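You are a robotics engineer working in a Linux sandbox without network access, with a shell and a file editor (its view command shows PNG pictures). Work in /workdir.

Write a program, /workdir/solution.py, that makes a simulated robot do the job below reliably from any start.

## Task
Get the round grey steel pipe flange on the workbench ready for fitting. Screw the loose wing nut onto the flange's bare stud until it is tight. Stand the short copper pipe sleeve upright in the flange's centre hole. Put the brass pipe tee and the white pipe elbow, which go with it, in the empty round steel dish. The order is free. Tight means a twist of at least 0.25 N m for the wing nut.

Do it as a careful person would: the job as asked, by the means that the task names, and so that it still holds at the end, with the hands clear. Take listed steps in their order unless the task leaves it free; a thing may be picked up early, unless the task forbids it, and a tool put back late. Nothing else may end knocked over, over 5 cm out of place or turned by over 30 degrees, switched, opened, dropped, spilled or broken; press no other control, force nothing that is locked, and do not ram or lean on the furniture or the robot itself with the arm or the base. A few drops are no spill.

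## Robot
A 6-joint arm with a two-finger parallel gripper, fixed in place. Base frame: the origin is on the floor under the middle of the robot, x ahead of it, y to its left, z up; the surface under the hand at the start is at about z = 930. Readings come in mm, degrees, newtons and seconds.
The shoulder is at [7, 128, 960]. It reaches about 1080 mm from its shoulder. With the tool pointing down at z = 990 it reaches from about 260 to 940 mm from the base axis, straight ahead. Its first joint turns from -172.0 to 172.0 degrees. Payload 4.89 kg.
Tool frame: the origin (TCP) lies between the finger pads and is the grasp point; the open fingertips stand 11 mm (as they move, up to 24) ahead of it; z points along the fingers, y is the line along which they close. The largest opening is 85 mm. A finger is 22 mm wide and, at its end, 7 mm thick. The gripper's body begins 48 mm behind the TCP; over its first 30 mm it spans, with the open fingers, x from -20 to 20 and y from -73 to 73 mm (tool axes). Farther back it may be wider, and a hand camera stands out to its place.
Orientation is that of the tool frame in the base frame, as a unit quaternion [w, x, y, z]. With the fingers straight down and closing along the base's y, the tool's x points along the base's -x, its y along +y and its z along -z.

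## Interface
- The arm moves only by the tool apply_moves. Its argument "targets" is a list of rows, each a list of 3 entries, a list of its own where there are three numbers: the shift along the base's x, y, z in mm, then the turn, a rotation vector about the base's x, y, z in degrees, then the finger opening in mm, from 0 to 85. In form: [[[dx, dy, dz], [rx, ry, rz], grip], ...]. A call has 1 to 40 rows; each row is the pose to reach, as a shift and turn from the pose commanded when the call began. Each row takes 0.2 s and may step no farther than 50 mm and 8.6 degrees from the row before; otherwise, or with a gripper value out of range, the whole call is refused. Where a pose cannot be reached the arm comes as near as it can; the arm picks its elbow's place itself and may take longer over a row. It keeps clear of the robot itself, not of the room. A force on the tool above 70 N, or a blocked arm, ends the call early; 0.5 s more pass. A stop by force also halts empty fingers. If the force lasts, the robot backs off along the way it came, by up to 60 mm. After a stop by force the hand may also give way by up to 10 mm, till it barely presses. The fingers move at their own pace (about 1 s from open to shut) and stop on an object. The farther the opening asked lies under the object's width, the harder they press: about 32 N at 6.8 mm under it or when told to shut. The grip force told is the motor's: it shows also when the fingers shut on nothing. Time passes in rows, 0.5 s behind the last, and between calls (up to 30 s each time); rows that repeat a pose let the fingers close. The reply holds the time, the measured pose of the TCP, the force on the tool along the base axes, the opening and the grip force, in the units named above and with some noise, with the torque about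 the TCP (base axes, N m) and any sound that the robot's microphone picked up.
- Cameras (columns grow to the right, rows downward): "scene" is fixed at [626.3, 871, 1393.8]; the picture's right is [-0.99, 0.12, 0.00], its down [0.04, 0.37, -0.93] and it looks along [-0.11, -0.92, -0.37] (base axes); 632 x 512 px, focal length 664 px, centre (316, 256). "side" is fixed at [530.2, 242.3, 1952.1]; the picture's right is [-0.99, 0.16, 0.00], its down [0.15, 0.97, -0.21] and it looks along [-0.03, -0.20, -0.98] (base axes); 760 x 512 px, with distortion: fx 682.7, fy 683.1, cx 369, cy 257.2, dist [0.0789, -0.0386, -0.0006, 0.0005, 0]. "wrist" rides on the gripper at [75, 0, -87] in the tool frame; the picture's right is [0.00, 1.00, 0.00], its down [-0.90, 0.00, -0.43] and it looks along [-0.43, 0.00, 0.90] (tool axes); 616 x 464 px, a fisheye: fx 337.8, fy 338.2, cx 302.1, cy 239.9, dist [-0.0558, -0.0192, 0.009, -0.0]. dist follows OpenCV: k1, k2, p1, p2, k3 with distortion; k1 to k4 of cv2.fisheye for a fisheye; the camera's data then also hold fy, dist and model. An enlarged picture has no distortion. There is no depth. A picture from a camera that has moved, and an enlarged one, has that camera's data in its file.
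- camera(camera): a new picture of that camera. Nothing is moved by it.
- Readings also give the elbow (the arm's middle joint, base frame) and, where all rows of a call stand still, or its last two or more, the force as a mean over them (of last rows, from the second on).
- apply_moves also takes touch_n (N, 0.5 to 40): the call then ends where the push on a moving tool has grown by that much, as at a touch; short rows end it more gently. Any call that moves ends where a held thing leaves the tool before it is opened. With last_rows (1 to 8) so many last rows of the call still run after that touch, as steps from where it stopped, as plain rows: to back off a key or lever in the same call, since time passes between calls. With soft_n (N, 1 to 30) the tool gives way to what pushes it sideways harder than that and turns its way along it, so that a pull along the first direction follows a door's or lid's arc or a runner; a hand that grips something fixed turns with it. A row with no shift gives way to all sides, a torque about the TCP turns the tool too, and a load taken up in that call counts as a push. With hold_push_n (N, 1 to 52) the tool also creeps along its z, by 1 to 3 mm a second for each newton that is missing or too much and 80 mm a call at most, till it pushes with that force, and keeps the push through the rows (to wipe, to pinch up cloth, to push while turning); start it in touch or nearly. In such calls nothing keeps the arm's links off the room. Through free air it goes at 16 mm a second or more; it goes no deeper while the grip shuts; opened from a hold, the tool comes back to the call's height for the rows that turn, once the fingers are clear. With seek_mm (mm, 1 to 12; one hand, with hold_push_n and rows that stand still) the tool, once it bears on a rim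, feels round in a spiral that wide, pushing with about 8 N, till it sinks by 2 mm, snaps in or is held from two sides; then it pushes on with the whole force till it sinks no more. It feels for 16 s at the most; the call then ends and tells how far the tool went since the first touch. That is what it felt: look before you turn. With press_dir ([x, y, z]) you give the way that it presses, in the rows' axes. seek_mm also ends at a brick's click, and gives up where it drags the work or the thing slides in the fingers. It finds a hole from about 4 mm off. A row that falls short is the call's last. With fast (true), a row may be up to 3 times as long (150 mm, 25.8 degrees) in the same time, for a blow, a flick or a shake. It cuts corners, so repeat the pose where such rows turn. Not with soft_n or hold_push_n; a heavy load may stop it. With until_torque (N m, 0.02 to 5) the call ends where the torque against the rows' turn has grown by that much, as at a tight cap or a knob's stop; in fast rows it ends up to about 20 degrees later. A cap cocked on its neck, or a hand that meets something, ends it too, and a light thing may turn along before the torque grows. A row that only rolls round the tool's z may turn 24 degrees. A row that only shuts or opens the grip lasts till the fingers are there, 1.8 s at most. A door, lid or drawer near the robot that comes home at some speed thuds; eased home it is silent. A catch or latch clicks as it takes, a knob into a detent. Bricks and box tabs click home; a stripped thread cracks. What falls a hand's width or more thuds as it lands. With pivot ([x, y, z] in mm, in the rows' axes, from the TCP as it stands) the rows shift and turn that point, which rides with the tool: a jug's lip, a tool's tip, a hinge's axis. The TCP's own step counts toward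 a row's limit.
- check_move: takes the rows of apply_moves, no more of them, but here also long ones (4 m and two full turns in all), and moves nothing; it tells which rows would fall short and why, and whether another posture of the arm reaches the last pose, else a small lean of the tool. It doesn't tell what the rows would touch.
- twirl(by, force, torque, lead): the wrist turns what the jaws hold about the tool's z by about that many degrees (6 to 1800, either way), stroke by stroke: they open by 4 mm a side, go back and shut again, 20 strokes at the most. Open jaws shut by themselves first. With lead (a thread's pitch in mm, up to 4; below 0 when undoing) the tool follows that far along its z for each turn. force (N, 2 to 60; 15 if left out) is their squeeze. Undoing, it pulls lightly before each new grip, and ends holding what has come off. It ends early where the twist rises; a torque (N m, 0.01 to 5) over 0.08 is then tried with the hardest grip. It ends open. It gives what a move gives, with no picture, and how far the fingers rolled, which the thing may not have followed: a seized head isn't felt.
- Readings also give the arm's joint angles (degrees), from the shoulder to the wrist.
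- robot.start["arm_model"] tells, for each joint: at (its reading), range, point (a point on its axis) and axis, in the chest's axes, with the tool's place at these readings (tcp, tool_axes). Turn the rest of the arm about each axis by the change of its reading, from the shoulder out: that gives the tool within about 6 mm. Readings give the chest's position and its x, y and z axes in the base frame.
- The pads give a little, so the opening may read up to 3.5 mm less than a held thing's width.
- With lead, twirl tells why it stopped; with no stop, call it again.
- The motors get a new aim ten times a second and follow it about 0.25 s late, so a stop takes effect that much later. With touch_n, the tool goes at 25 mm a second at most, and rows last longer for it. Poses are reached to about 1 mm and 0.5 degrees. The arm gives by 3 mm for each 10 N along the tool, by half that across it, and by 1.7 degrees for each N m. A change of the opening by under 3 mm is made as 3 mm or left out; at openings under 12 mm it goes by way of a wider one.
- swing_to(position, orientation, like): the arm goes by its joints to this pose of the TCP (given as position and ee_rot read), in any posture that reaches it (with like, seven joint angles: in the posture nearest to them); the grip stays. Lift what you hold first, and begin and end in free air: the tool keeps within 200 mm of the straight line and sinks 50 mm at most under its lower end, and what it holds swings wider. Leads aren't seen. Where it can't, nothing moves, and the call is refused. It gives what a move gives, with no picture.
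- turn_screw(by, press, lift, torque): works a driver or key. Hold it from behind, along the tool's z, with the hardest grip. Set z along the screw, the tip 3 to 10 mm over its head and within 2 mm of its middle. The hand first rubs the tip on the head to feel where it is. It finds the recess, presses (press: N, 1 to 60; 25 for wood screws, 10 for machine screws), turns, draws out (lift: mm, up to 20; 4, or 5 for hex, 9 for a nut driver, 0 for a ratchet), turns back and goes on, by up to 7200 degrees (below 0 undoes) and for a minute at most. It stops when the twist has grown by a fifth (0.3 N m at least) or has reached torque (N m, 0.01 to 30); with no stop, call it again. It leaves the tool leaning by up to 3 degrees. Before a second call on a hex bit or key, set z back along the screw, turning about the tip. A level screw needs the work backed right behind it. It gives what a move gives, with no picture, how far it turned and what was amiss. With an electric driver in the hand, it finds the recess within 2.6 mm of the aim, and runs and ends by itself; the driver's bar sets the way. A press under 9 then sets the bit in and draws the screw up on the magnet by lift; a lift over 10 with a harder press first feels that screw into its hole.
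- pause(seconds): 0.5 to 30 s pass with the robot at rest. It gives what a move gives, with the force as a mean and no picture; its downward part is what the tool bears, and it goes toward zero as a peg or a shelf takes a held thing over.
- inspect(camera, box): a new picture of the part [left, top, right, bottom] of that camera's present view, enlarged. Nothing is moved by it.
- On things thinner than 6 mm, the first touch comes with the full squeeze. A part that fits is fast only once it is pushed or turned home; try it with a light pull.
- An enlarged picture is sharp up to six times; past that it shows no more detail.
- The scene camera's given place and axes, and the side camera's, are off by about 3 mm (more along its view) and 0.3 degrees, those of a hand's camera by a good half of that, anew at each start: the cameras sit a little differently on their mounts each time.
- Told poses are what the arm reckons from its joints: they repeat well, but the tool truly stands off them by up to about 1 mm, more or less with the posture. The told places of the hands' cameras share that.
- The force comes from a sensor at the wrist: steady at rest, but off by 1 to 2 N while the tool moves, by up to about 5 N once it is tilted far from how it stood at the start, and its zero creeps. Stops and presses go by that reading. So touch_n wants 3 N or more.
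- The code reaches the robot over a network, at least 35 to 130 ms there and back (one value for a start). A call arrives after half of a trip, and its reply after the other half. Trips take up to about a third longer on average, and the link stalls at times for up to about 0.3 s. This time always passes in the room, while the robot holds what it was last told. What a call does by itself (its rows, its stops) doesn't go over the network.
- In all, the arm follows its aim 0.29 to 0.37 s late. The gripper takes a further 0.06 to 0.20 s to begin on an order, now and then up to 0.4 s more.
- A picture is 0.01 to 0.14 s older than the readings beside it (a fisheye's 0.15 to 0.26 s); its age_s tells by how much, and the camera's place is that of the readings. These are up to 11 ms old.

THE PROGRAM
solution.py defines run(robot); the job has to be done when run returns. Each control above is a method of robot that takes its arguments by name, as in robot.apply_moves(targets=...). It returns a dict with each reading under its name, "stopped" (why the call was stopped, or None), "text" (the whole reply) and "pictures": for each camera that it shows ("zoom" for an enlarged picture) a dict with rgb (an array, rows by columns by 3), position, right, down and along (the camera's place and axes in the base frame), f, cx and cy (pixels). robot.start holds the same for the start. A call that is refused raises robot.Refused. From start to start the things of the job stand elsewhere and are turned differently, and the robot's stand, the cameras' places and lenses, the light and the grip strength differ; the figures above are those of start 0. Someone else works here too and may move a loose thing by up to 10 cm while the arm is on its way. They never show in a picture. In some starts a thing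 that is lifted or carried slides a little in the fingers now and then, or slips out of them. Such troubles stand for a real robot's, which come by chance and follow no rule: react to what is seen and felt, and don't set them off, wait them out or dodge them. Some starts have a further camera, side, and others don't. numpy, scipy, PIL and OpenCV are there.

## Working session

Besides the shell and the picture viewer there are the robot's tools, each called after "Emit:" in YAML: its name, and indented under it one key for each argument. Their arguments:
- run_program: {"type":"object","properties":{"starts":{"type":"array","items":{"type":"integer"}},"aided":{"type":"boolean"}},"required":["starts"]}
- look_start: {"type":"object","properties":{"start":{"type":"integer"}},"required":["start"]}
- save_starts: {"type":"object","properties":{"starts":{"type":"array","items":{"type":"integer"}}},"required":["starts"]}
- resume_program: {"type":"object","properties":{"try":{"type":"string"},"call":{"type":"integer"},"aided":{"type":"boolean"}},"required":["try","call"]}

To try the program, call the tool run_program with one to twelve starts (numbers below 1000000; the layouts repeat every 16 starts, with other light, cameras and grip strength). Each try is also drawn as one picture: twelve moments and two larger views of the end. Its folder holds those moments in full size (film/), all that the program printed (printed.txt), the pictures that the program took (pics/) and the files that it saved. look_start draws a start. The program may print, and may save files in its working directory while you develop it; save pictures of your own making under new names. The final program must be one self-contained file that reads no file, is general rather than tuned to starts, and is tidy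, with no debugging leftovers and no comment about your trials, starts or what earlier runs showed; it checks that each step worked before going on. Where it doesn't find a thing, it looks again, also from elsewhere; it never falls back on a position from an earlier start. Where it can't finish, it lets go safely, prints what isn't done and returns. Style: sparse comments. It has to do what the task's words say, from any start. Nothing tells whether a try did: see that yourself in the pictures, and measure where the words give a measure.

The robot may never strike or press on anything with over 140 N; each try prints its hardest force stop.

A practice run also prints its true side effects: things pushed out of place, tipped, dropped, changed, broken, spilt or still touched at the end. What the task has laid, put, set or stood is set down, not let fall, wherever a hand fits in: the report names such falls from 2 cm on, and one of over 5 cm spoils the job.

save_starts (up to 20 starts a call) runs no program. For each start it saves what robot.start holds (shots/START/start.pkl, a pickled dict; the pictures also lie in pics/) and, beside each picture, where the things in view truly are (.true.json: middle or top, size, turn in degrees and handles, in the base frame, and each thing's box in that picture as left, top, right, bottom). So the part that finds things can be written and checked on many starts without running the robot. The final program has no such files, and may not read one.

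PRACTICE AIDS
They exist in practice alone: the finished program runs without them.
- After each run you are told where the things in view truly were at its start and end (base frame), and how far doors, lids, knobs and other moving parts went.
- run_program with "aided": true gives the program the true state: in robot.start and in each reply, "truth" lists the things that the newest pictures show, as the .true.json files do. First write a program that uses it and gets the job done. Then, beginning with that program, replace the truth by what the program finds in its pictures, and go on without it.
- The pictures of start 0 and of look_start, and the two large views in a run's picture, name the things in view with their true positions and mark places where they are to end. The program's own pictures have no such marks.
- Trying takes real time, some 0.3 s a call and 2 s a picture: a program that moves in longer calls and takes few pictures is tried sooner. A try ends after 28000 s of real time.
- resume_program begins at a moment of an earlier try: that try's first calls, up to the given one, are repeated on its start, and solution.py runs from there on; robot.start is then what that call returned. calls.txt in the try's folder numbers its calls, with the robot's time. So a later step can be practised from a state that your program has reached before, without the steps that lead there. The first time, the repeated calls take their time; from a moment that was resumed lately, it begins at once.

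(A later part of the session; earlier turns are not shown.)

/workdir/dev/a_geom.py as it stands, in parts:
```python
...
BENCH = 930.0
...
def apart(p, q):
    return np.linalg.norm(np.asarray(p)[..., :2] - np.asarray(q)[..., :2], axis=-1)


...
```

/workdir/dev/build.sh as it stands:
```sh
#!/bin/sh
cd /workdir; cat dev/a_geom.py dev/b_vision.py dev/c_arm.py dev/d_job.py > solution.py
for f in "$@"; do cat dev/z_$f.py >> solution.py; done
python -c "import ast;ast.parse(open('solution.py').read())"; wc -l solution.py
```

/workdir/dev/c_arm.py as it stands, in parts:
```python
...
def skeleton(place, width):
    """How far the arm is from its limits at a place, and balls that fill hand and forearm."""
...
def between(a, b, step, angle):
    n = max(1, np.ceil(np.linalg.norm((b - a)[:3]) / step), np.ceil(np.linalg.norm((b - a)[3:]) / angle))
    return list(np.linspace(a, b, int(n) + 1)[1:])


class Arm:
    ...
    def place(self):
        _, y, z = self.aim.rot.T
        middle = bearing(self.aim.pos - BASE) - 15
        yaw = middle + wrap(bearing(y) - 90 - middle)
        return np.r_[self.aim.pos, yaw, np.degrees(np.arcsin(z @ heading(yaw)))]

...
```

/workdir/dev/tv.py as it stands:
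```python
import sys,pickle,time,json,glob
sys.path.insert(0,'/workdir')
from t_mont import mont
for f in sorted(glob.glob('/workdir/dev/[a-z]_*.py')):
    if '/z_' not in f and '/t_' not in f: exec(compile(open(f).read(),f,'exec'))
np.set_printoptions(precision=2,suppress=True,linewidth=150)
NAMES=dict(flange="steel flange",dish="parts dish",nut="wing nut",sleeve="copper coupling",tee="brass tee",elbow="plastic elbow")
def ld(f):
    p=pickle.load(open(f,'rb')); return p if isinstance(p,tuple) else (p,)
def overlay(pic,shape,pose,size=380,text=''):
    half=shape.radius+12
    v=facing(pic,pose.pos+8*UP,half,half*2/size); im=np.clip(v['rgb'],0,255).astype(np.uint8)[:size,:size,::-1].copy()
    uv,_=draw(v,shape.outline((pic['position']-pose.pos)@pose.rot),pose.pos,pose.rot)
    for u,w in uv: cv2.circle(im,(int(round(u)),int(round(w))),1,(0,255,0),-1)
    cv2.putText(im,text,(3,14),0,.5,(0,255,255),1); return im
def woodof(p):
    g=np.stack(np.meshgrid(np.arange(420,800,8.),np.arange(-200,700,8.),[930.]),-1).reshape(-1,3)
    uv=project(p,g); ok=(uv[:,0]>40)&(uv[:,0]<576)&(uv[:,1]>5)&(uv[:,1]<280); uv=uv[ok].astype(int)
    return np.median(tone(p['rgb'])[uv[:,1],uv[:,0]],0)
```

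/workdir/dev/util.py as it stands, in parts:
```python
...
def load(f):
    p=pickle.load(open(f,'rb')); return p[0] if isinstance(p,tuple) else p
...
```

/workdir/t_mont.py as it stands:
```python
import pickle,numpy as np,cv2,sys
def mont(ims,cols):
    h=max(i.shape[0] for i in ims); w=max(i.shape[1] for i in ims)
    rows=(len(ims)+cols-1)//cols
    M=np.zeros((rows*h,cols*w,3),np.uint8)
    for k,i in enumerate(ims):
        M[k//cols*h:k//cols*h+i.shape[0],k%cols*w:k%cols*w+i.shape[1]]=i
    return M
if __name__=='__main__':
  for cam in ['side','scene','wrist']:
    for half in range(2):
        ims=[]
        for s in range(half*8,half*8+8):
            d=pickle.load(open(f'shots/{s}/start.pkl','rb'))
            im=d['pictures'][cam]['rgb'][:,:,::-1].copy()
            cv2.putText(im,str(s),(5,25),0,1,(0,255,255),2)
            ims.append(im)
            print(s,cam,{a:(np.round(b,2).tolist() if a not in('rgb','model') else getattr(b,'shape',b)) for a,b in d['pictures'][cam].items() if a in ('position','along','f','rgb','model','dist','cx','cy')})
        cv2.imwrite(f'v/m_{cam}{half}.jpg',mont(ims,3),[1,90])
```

View /workdir/runs/023_start8/film.png

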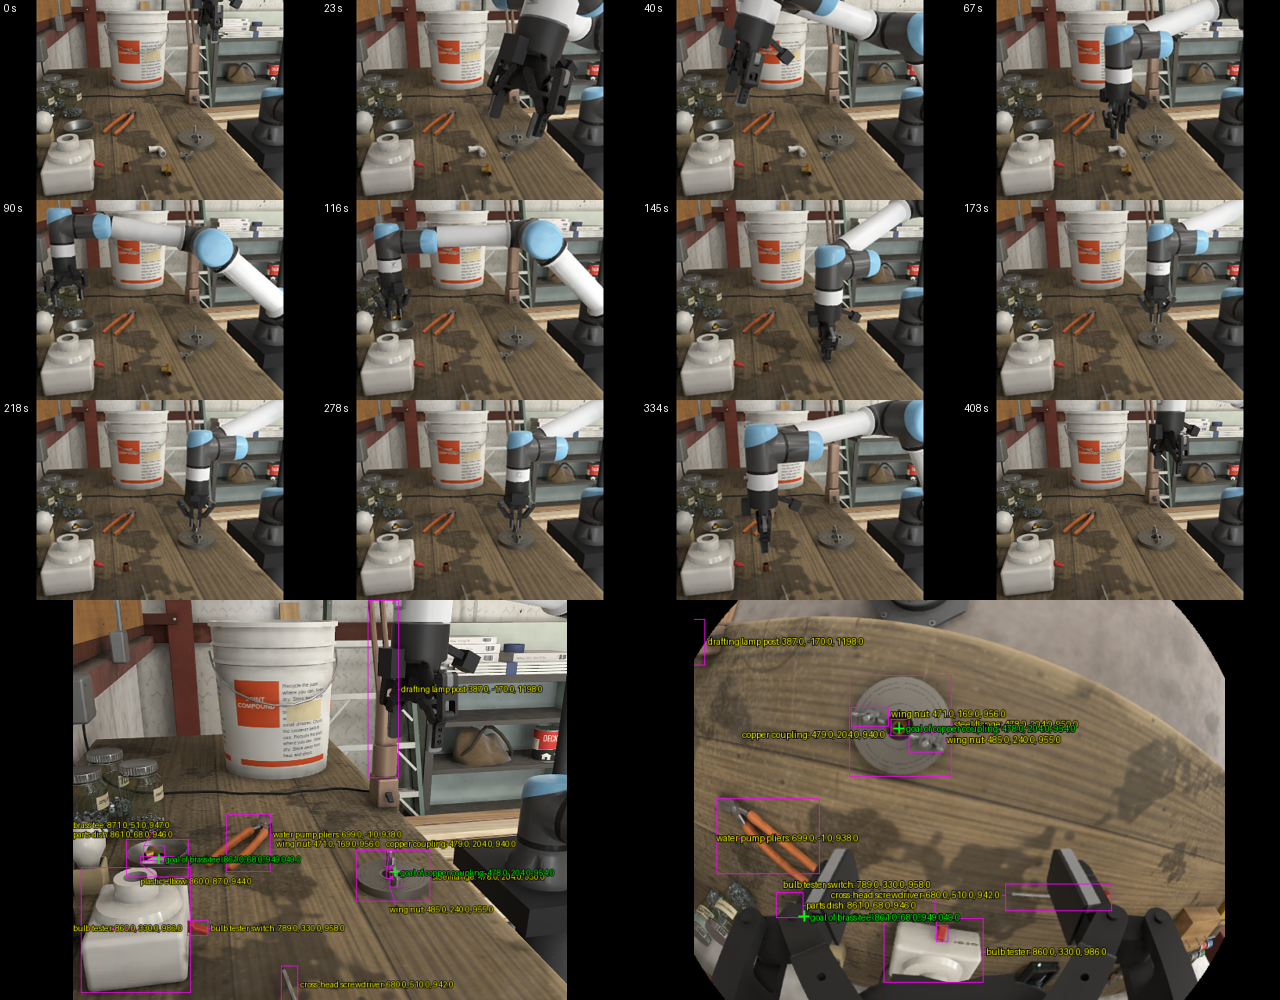

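```bash
cd /workdir; grep -n "dish place\|let_go\|stow\|touch" runs/023_start8/log.txt | head -14; grep -n "dish place\|let_go\|stow\|touch" runs/023_start14/log.txt | head -14; grep "tee OK" runs/023_start14/log.txt; python - <<'E'
exec(open('dev/tv.py').read())
ims=[]
for f in ['runs/023_start8/p063.pkl','runs/023_start8/p064.pkl']:
    p=ld(f)[0]; ims.append(cv2.resize(p['rgb'][:,:,::-1],(500,500)))
cv2.imwrite('v/a.png',np.hstack(ims))
E
```

```text
14:#42 t54 stow elbow
20:  dish place [859.2  77.2 960.    0.    0. ] [-0.7  7.8] 0.5s
22:   #56 t82 touc=4 [858.8  78.  961.2] F [-0.1 -0.8  0.2] Tz 0.02 w 25.9 R 12: touch yaw 0 
23:#56 t82 let_go
24:#58 t85 stow elbow
27:#62 t90 stow tee
33:  dish place [871.1  51.  958.1 120.    0. ] [ 11.2 -18.7] 0.9s
35:   #76 t119 touc=4 [871.1  50.8 964.8] F [1.2 0.1 0.4] Tz 0.02 w 26.6 R 10: touch yaw 120 
36:#76 t119 let_go
37:#78 t123 stow tee
48:   #97 t157 touc=4 [471.  168.8 979.1] F [ 0.5 -0.2  0.4] Tz 0.03 w 15.5 R 9: touch yaw -101 
49:#97 t157 let_go
53:   #105 t175 touc=4 [470.9 168.8 987.7] F [ 1.2 -0.7  1. ] Tz 0.03 w 10.7 R 7: touch yaw 79 
55:   #109 t185 touc=4 [471.1 168.5 987.1] F [-0.3  0.1  0.8] Tz 0.03 w 10.7 R 7: touch yaw 75 
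11:#41 t58 stow elbow
17:  dish place [859.3  27.5 959.9   0.    0. ] [-0.3  7.9] 0.5s
19:   #55 t88 touc=4 [859.5  27.5 961.4] F [0.  0.2 0.9] Tz 0.00 w 25.9 R 12: touch yaw 0 
20:#55 t88 let_go
21:#57 t91 stow elbow
24:#61 t96 stow tee
30:  dish place [870.7   1.7 957.3 120.    0. ] [ 11.1 -18.1] 0.9s
32:   #76 t129 touc=4 [870.9   1.9 964.8] F [1.  0.3 0.7] Tz 0.00 w 26.8 R 10: touch yaw 120 
33:#76 t129 let_go
34:#78 t133 stow tee
45:   #97 t166 touc=4 [647.9 150.7 979. ] F [0.6 0.3 1.2] Tz 0.00 w 15.7 R 9: touch yaw -78 
46:#97 t166 let_go
50:   #105 t184 touc=4 [647.8 150.2 987.6] F [0.3 0.1 1.1] Tz 0.00 w 10.8 R 8: touch yaw 102 
52:   #109 t196 touc=4 [647.4 150.8 987.1] F [0.7 0.5 1.2] Tz 0.00 w 10.8 R 7: touch yaw 66 
  id p007 tee OK [375.5 348.4 937.9] yaw -146 up 1.00 s 0.79 c 0.72 err [-5.5  2.4] tilt 0
  id p032 tee OK [377.9 350.6 937.9] yaw -146 up 1.00 s 0.79 c 0.98 err [-3.1  4.6] tilt 0
  id p033 tee OK [378.  350.9 937.9] yaw -146 up 1.00 s 0.82 c 0.81 err [-3.   4.9] tilt 0
  id p036 tee OK [867.3  -2.8 939.9] yaw -62 up 1.00 s 0.58 c 0.98 err [-4.7 -2.8] tilt 2
  id p058 tee OK [867.4  -3.  939.9] yaw -62 up 1.00 s 0.55 c 0.97 err [-4.6 -3. ] tilt 2
```

View /workdir/v/a.png

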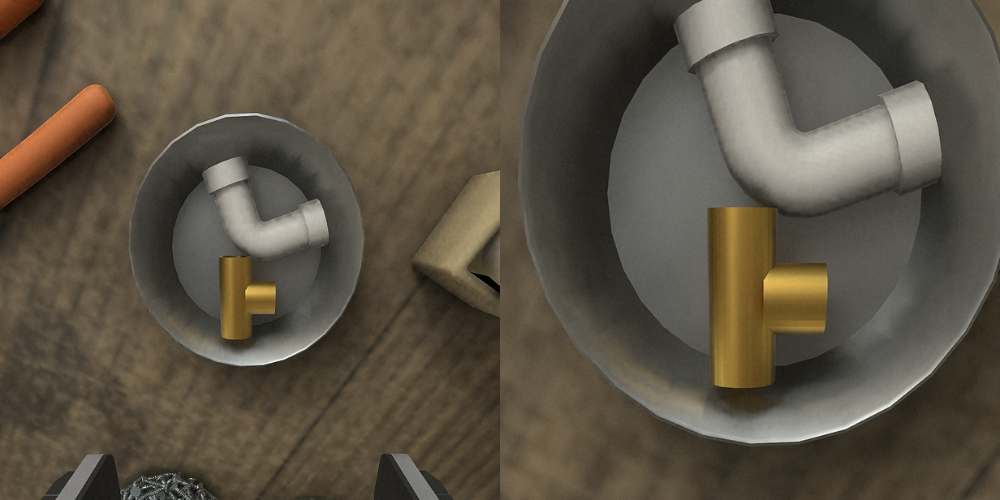

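```bash
cd /workdir
dev/build.sh; awk 'length>128 {print FILENAME":"FNR": "length}' dev/a_geom.py dev/b_vision.py dev/c_arm.py dev/d_job.py; python -m pyflakes solution.py 2>&1 | head; python - <<'E'
import glob,json,pickle,numpy as np,collections
zs=collections.defaultdict(set); pts=[]; ch=[]
for d in sorted(glob.glob('shots/*')):
    for f in glob.glob(d+'/**/*.true.json',recursive=True):
        t=json.load(open(f)); t=t if isinstance(t,list) else t.get('things',t)
        for o in t:
            if o['name'] in('steel flange','copper coupling','plastic elbow','brass tee','parts dish'): zs[o['name']].add((round(o['centre'][2]),)+tuple(o['size'][2:]))
    s=pickle.load(open(d+'/start.pkl','rb')); 
    am=s['arm_model']; pts.append(am['joints'][0]['point'] if 'joints' in am else None); ch.append(s.get('chest_position',s.get('chest position')))
print(dict(zs)); print(set(map(str,pts))); print(list(s.keys()))
E
```

```text
1129 solution.py
dev/a_geom.py:104: 133
dev/b_vision.py:45: 133
dev/b_vision.py:114: 140
dev/b_vision.py:126: 135
dev/b_vision.py:139: 133
dev/b_vision.py:186: 144
dev/b_vision.py:192: 136
dev/c_arm.py:51: 130
dev/c_arm.py:54: 132
dev/c_arm.py:84: 132
dev/c_arm.py:90: 135
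dev/d_job.py:49: 133
dev/d_job.py:159: 134
dev/d_job.py:184: 134
dev/d_job.py:201: 134
dev/d_job.py:226: 132
dev/d_job.py:290: 139
dev/d_job.py:350: 140
dev/d_job.py:351: 132
dev/d_job.py:381: 135
dev/d_job.py:392: 132
dev/d_job.py:432: 132
dev/d_job.py:479: 145
python3.13: No module named pyflakes
{'steel flange': {(950, 40.0)}, 'copper coupling': {(940, 21.0)}, 'plastic elbow': {(940, 24.0)}, 'parts dish': {(946, 31.0)}, 'brass tee': {(938, 16.0)}}
{'None'}
['stopped', 'text', 'time_s', 'position', 'ee_rot', 'force', 'torque', 'grip_width', 'grasp_force', 'joint angles', 'elbow', 'chest position', 'chest axes', 'pictures', 'arm_model']
```

```bash
cd /workdir && python - <<'E'
import glob,pickle,numpy as np
S=[pickle.load(open(d+'/start.pkl','rb')) for d in sorted(glob.glob('shots/*'))]
print(len(S), str(S[0]['arm_model'])[:500])
c=np.array([s['chest position'] for s in S]); print(c.min(0),c.max(0))
p=np.array([s['position'] for s in S]); print(p.min(0),p.max(0))
w=np.array([[s['pictures']['wrist'][k] for k in('f','cx','cy')] for s in S]); print(w.min(0),w.max(0), set(s['pictures']['wrist'].get('model') for s in S), set(s['pictures']['wrist']['rgb'].shape for s in S))
E
for f in a_geom:104 b_vision:45,114,126,139,186,192 c_arm:51,54,84,90 d_job:49,159,184,201,226,290,350,351,381,392,432,479; do n=${f%%:*}; for l in $(echo ${f##*:} | tr , ' '); do sed -n ${l}p dev/$n.py; done; done
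```

```text
56 {'at': [22.45, -7.79, 0.0, 85.37, 77.56, 90.0, 22.5], 'range': [[-170.0, 170.0], [-95.0, 112.0], [0.0, 0.0], [2.0, 164.0], [-66.0, 273.0], [-170.0, 170.0], [-175.0, 175.0]], 'point': [[60.0, 0.0, 0.0], [7.3, 127.5, 0.0], [7.3, 127.5, 0.0], [4.1, -15.5, 421.1], [357.9, 130.6, 505.4], [309.4, 248.0, 505.4], [401.8, 286.2, 405.4]], 'axis': [[0.0, 0.0, 1.0], [-0.3818, 0.9242, 0.0], [0.0, 0.0, 0.0], [-0.3818, 0.9242, 0.0], [0.3818, -0.9242, 0.0], [-0.9242, -0.3818, 0.0004], [-0.0004, -0.0001, -1.0]],
[-3.000e-01 -2.000e-01  9.598e+02] [3.000e-01 3.000e-01 9.602e+02]
[ 183.6 -177.4 1189.1] [ 560.3  463.  1370.8]
[337.8 302.1 239.9] [337.8 302.1 239.9] {'fisheye'} {(464, 616, 3)}
        self.skin = np.concatenate([np.linspace(p, q, 3, endpoint=False) + s * Y for p, q in pairs for s in (-self.half, self.half)])
        return ramp(np.abs(red - 0.45 * yellow), 0.09, 0.05) * ramp(np.abs(yellow), 0.2, 0.14) * ramp(np.abs(light + 0.25), 0.8, 0.6)
        sights = [(*edge_view(pic, pose.pos, shape.radius + 22, pixel, 1.3), visible(pic, shape, pose.pos, pose.rot, pic.get("others", ())))
        best = optimize.minimize(cost, simplex[0], method="Nelder-Mead", options=dict(initial_simplex=simplex, xatol=0.02, fatol=1e-3))
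        rots = [turn(yaw * UP) @ rest for rest, period in shape.rests for yaw in np.arange(0, period, 6 if shape.radius > 40 else 9)]
    inside = (uv > 8).all(-1) & (uv < [columns - 8, rows - 8]).all(-1) & (unit(P - pic["position"]) @ pic["along"] > np.cos(np.radians(spread)))
    return np.stack(np.meshgrid(np.arange(AREA[0, 0], AREA[1, 0], step), np.arange(AREA[0, 1], AREA[1, 1], step), z, indexing="ij"), -1)
    links = [(elbow, forearm, 46), (forearm - 25 * normal, knuckle, 46), (knuckle, wrist, 44), (wrist - 20 * z, pos - 95 * z, 44),
    balls = [np.c_[np.linspace(p, q, 7), np.full(7, r)] for p, q, r in links] + [np.c_[fingers[:, :3] @ rot.T + pos, fingers[:, 3]]]
            rows = [[(p.pos - self.aim.pos).tolist(), Rotation.from_matrix(p.rot @ self.aim.rot.T).as_rotvec(degrees=True).tolist(),
            elif self.now["stopped"] or np.linalg.norm(pose.pos - self.aim.pos) > 1.2 or np.abs(pose.rot - self.aim.rot).max() > 0.025:
        return dict(pic, position=pic["position"] + shift, hand=hand.rot, open=self.arm.opening > 80, obscured=self.hold is not None)
        if name in TASKS and any(self.search_tumbled(name, self.things[n].pos) for n in (name, "flange", "dish") if n in self.things):
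        gaps = [SHAPES[n].distance((balls[..., :3] - p.pos) @ p.rot) - balls[..., 3] for n, p in self.things.items() if n not in skip]
            clear = np.hypot(np.maximum(0, ndimage.map_coordinates(self.space, cells.T, order=1, mode="nearest")), over) - balls[:, 3]
        if self.hold and (self.arm.now["grip_width"] < 0.4 * self.hold.width or "left the tool" in (self.arm.now["stopped"] or "")):
            pitches = [(p, p, abs(p) + 100 * tipped + 20 * (p != 0 and name in ("nut", "sleeve"))) for p in (0, 10, -10, 20, -20, 30, -30)]
        costs = 0.1 * apart(points, here) + 0.5 * np.maximum(0, apart(points, [560, 250]) - 180) + 2 * np.maximum(0, 65 - self.room(points))
        options = [(costs[k] + 0.03 * abs(yaw - self.arm.place[3]), points[k], yaw) for k in np.argsort(costs)[:25] for yaw in YAWS]
        offsets = np.array([(x, y, z) for x, y, z in product(range(-24, 25, 3), range(-24, 25, 3), (0, 6, 12)) if np.hypot(x, y) < 25])
            cost = 6 * np.maximum(0, 1.5 - gaps) + offsets[:, 2] - (np.minimum(gaps, 4) if others else 0.8 * apart(offsets, [0, 0]))
            level = max((refine([pic], shape, s, (x, y, z), (y,), (0.5, 0.25, 0.12), 0.002) for s in starts), key=lambda p: p.score)
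            if self.arm.go(np.r_[self.arm.place[:3], low, 0], angle=8 if near else 12, rest=0, hold_push_n=12 if near else 5, until_torque=0.12):
```

```bash
cd /workdir && python - <<'E'
import glob,pickle,numpy as np,os
S={int(os.path.basename(d)):pickle.load(open(d+'/start.pkl','rb')) for d in glob.glob('shots/*')}
print(max(np.abs(np.array(S[k]['position'])-S[k%16]['position']).max() for k in S), max(np.abs(np.array(S[k]['joint angles'])-S[k%16]['joint angles']).max() for k in S))
E
awk 'length>120 && length<=128 {print FILENAME":"FNR": "$0}' dev/a_geom.py dev/b_vision.py dev/c_arm.py dev/d_job.py | cut -c1-170
```

```text
634.7 104.4
dev/a_geom.py:179:     "sleeve": Shape([Tube([0, 0, -SLEEVE_HEIGHT / 2], [0, 0, SLEEVE_HEIGHT / 2], 8.0, 6.3)], [(UPRIGHT, 1), ([90, 0, 0], 180)]),
dev/b_vision.py:62:     view = dict(position=pic["position"], right=right, down=np.cross(along, right), along=along, f=distance / pixel, cx=n, cy=n)
dev/b_vision.py:122:             return stiffness * ((pos - start.pos) ** 2).sum() - np.mean([agreement(*sight, pos, rot) for sight in sights])
dev/b_vision.py:155:         if len(leaders) < count and all(apart(pose.pos, p.pos) > 4 or np.trace(pose.rot.T @ p.rot) < 2.85 for p in leaders):
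dev/b_vision.py:170:             depths = [refine(pics, shape, pose._replace(pos=pose.pos + d * ray), ray, (), [0.7]) for d in range(-28, 15, 7)]
dev/b_vision.py:171:             poses.append(refine(pics, shape, max(depths, key=lambda p: p.score), (X, Y, UP), (X, Y, UP), (0.7, 0.4, 0.2)))
dev/c_arm.py:70:         return Pose(np.array(self.now["position"], float), Rotation.from_quat(np.roll(self.now["ee_rot"], -1)).as_matrix())
dev/d_job.py:9:     "elbow": [Grip(-5.1 * (X + Y), unit(X + Y), 27.0), Grip(16 * X - 12 * Y, Y, 20.4, 8), Grip(16 * Y - 12 * X, X, 20.4, 8),
dev/d_job.py:47:             pic = self.robot.inspect(camera="wrist", box=[int(c) for c in (u - r, v - r, u + r, v + r)])["pictures"]["zoom"]
dev/d_job.py:64:         tops = [BENCH] if self.inside("flange", point, 12 + reach) or not self.inside("flange", point, 58 - reach) else []
dev/d_job.py:96:             if pose.score > (0.33 if expected else 0.45) and (self.hold or colour_share(pic, name, pose, self.wood) > 0.25):
dev/d_job.py:110:         return any(self.identify(name, point, 20) for value, point in candidates(pic, name, self.wood) if value > promise)
dev/d_job.py:189:         clutter = ndimage.map_coordinates(self.space[..., 0], (points[:, :2] - AREA[0]).T / CELL, order=1, mode="nearest")
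dev/d_job.py:204:             cost += 10 * max(0.0, 2 - self.gap(balls, skip)) + 10 * max(0.0, BENCH + 8 - (balls[:42, 2] - balls[:42, 3]).min())
dev/d_job.py:337:         self.move(raised(self.arm.place, max(10.0, CARRY_HEIGHT - pose.pos[2] + SHAPES[name].depth(pose.rot))), step=15, rest=0)
dev/d_job.py:394:             costs.append(cost.min() + 0.4 * abs(tilt) + 0.03 * abs(yaw) + self.strain(raised(places[-1], 40), hold.width))
dev/d_job.py:428:         level = max(match(pic, shape, pose.pos, pose.pos[2] - shape.depth(pose.rot), 9, [pose.rot]), key=lambda p: p.score)
dev/d_job.py:431:                       for p in (level.pos, pose.pos + 0.5 * (level.pos - pose.pos) - 0.7 * ((level.pos - pose.pos) @ x) * z)]
dev/d_job.py:442:         self.hover_over_flange(self.stud(), bearing(self.stud() - self.things["flange"].pos) + offsets, 0.1 * np.abs(offsets))
dev/d_job.py:474:             if self.move(np.r_[at(stud, seated - 4), place[3:]], step=3, touch_n=4) or self.arm.pose.pos[2] > level + 2.5:
```

```bash
cd /workdir && python - <<'E'
exec(open('dev/tv.py').read())
import os
S={int(os.path.basename(d)):pickle.load(open(d+'/start.pkl','rb')) for d in glob.glob('shots/*')}
class R: pass
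for k in sorted(S,key=lambda k:(k%16,k)):
    r=R(); r.start=S[k]; a=Arm(r)
    print(k%16,k,a.place.round(0),np.array(S[k]['joint angles']).round(0), round(skeleton(a.place,85)[0]))
E
```

```text
0 0 [ 402.  286. 1223.   -0.    0.] [22. -8.  0. 85. 78. 90. 22.] 137
0 16 [ 434.  338. 1215.   -0.   -0.] [27.  0.  0. 79. 79. 90. 27.] 133
0 32 [ 323.  215. 1230.    0.    0.] [ 16. -22.   0.  95.  72.  90.  16.] 144
0 48 [ 440. -177. 1247.    0.    0.] [-44. -11.   0.  84.  74.  90. -44.] 116
1 1 [ 474.   12. 1275.   -0.    0.] [-17. -10.   0.  80.  69.  90. -17.] 143
1 17 [ 473.   38. 1247.    0.    0.] [-14. -11.   0.  85.  73.  90. -14.] 146
1 33 [ 463.   90. 1192.   -0.    0.] [ -6. -13.   0.  94.  81.  90.  -6.] 154
1 49 [ 346.  324. 1270.    0.    0.] [30. -8.  0. 78. 70. 90. 30.] 130
2 2 [ 508.  -93. 1205.   -0.    0.] [-29.  -7.   0.  87.  80.  90. -29.] 131
2 18 [ 430.  202. 1272.   -0.   -0.] [10. -9.  0. 79. 70. 90. 10.] 150
2 34 [ 467.   86. 1280.   -0.    0.] [ -7. -10.   0.  78.  69.  90.  -7.] 153
2 50 [ 437.  330. 1198.   -0.    0.] [26. -1.  0. 83. 82. 90. 26.] 134
3 3 [ 184.  463. 1189.    0.    0.] [59. -4.  0. 87. 83. 90. 59.] 101
3 19 [ 368. -123. 1246.   -0.    0.] [-46. -23.   0.  92.  70.  90. -46.] 114
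3 35 [ 468.   22. 1224.   -0.    0.] [-16. -13.   0.  89.  76.  90. -16.] 144
3 51 [ 442. -172. 1290.   -0.   -0.] [-43.  -9.   0.  76.  67.  90. -43.] 117
4 4 [ 471.   90. 1248.    0.   -0.] [ -6. -10.   0.  84.  73.  90.  -6.] 154
4 20 [ 482. -131. 1220.    0.    0.] [-35.  -8.   0.  86.  78.  90. -35.] 125
4 36 [ 472.   44. 1277.   -0.    0.] [-13. -10.   0.  79.  69.  90. -13.] 147
4 52 [ 324.  214. 1241.    0.    0.] [ 16. -22.   0.  93.  71.  90.  16.] 144
5 5 [ 338.  190. 1202.   -0.    0.] [ 11. -24.   0. 100.  76.  90.  11.] 149
5 21 [ 468.  -12. 1267.   -0.    0.] [-21. -11.   0.  82.  70.  90. -21.] 139
5 37 [ 268.  281. 1289.    0.    0.] [ 31. -18.   0.  83.  65.  90.  31.] 129
5 53 [ 357. -153. 1291.   -0.    0.] [-51. -20.   0.  84.  64.  90. -51.] 109
6 6 [ 456.   88. 1211.   -0.    0.] [ -7. -14.   0.  92.  78.  90.  -7.] 153
6 22 [ 277.  271. 1288.   -0.    0.] [ 29. -18.   0.  83.  65.  90.  29.] 131
6 38 [ 350. -167. 1250.    0.   -0.] [-54. -22.   0.  91.  69.  90. -54.] 106
6 54 [ 262.  396. 1235.   -0.    0.] [45. -8.  0. 84. 76. 90. 45.] 115
7 7 [ 373.  242. 1220.   -0.    0.] [ 18. -15.   0.  91.  77.  90.  18.] 142
7 23 [ 408.  170. 1229.   -0.    0.] [  6. -16.   0.  91.  75.  90.   6.] 154
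7 39 [ 560.   21. 1203.    0.    0.] [-13.  -1.   0.  82.  81.  90. -13.] 147
7 55 [ 415.  229. 1275.   -0.    0.] [14. -9.  0. 78. 70. 90. 14.] 145
8 8 [ 443.  170. 1263.   -0.    0.] [  5. -10.   0.  81.  71.  90.   5.] 155
8 24 [ 250.  374. 1203.   -0.   -0.] [ 44. -12.   0.  92.  80.  90.  45.] 115
8 40 [ 365. -128. 1371.    0.   -0.] [-47. -14.   0.  66.  52.  90. -47.] 113
9 9 [ 349. -170. 1244.   -0.   -0.] [-54. -22.   0.  92.  70.  90. -54.] 106
9 25 [ 449.  153. 1262.    0.    0.] [  3. -10.   0.  82.  71.  90.   3.] 157
9 41 [ 376.  292. 1252.    0.   -0.] [25. -9.  0. 82. 73. 90. 25.] 135
10 10 [ 357. -154. 1253.   -0.    0.] [-51. -22.   0.  91.  69.  90. -51.] 109
10 26 [ 401.  328. 1215.   -0.    0.] [27. -4.  0. 83. 79. 90. 28.] 132
10 42 [ 245.  386. 1229.    0.    0.] [ 46. -10.   0.  86.  76.  90.  46.] 114
11 11 [ 366. -128. 1288.   -0.    0.] [-46. -20.   0.  84.  64.  90. -46.] 114
11 27 [ 336.  194. 1235.   -0.    0.] [ 12. -22.   0.  94.  72.  90.  12.] 148
11 43 [ 474.  281. 1214.    0.    0.] [19. -0.  0. 80. 80. 90. 19.] 141
12 12 [ 448.  107. 1252.    0.    0.] [ -4. -13.   0.  85.  72.  90.  -4.] 156
12 28 [ 453. -140. 1224.   -0.    0.] [-38. -12.   0.  88.  77.  90. -38.] 122
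12 44 [ 472.  117. 1201.    0.    0.] [ -2. -11.   0.  91.  80.  90.  -2.] 158
13 13 [ 469.   73. 1256.   -0.    0.] [ -9. -11.   0.  83.  72.  90.  -9.] 151
13 29 [ 447.  -35. 1265.   -0.    0.] [-25. -14.   0.  84.  70.  90. -25.] 135
13 45 [ 449.  153. 1263.   -0.    0.] [  3. -10.   0.  81.  71.  90.   3.] 157
14 14 [ 473.  -31. 1230.    0.    0.] [-23. -12.   0.  88.  76.  90. -23.] 137
14 30 [ 361.  308. 1243.    0.    0.] [28. -9.  0. 84. 75. 90. 28.] 132
14 46 [ 474.  -22. 1275.   -0.    0.] [-22. -10.   0.  80.  70.  90. -22.] 138
15 15 [ 540.  201. 1192.    0.    0.] [ 8.  2.  0. 81. 83. 90.  8.] 152
15 31 [ 502.  274. 1196.    0.    0.] [17.  2.  0. 80. 82. 90. 17.] 143
15 47 [ 264.  341. 1278.    0.    0.] [ 40. -12.   0.  81.  69.  90.  39.] 121
```

```bash
cd /workdir && python - <<'E'
exec(open('dev/tv.py').read())
import os
S={int(os.path.basename(d)):pickle.load(open(d+'/start.pkl','rb')) for d in glob.glob('shots/*')}
post={}
for k in S:
    for f in glob.glob(f'shots/{k}/**/*.true.json',recursive=True):
        t=json.load(open(f)); t=t if isinstance(t,list) else t.get('things',t)
        for o in t:
            if o['name']=='drafting lamp post': post.setdefault(k%16,o)
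print(post[0])
class R: pass
for k in sorted(S,key=lambda k:(k%16,k)):
    r=R(); r.start=S[k]; a=Arm(r); start=a.place; P=np.array(post[k%16]['centre'])
    c=[start,np.r_[start[0],max(start[1],100),start[2:]],np.array([480,100,BENCH+260,-25,0])]
    g=[]
    for p in [start]+[p for u,v in zip(c,c[1:]) for p in between(u,v,10,4)]:
        b=skeleton(p,85)[1]; b=b[b[:,2]-b[:,3]<1500]
        g.append((apart(b,P)-b[:,3]).min())
    if min(g)<80: print(k%16,k,P,start[:3].round(0),'gap start %.0f min %.0f at %d of %d'%(g[0],min(g),np.argmin(g),len(g)))
E
```

```text
{'name': 'drafting lamp post', 'centre': [337.0, -270.0, 1198.0], 'moves': 'turns', 'axis': [0.0, 0.0, 1.0], 'pivot': [325.0, -270.0, 930.0], 'now': 0.0, 'shut_open': [-60.0, 60.0], 'box': [-42, -72, 257, 158]}
0 48 [ 337. -270. 1198.] [ 440. -177. 1247.] gap start 45 min 45 at 0 of 37
3 19 [ 337. -220. 1198.] [ 368. -123. 1246.] gap start 36 min 36 at 0 of 37
3 35 [ 337. -220. 1198.] [ 468.   22. 1224.] gap start 78 min 78 at 0 of 16
3 51 [ 337. -220. 1198.] [ 442. -172. 1290.] gap start 9 min 9 at 0 of 40
4 20 [ 437. -220. 1198.] [ 482. -131. 1220.] gap start 40 min 40 at 0 of 32
5 21 [ 387. -220. 1198.] [ 468.  -12. 1267.] gap start 75 min 75 at 0 of 21
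5 53 [ 387. -220. 1198.] [ 357. -153. 1291.] gap start 16 min 16 at 0 of 43
6 38 [ 387. -220. 1198.] [ 350. -167. 1250.] gap start 19 min 19 at 0 of 43
7 39 [ 387. -220. 1198.] [ 560.   21. 1203.] gap start 77 min 77 at 0 of 18
8 40 [ 387. -170. 1198.] [ 365. -128. 1371.] gap start 3 min 3 at 0 of 46
9 9 [ 387. -220. 1198.] [ 349. -170. 1244.] gap start 19 min 19 at 0 of 44
10 10 [ 387. -220. 1198.] [ 357. -154. 1253.] gap start 16 min 16 at 0 of 41
11 11 [ 437. -170. 1198.] [ 366. -128. 1288.] gap start 28 min 28 at 0 of 40
12 28 [ 387. -220. 1198.] [ 453. -140. 1224.] gap start 52 min 52 at 0 of 32
14 14 [ 387. -220. 1198.] [ 473.  -31. 1230.] gap start 64 min 64 at 0 of 22
14 46 [ 387. -220. 1198.] [ 474.  -22. 1275.] gap start 68 min 68 at 0 of 23Traceback (most recent call last):
  File "<stdin>", line 13, in <module>
KeyError: 15
```

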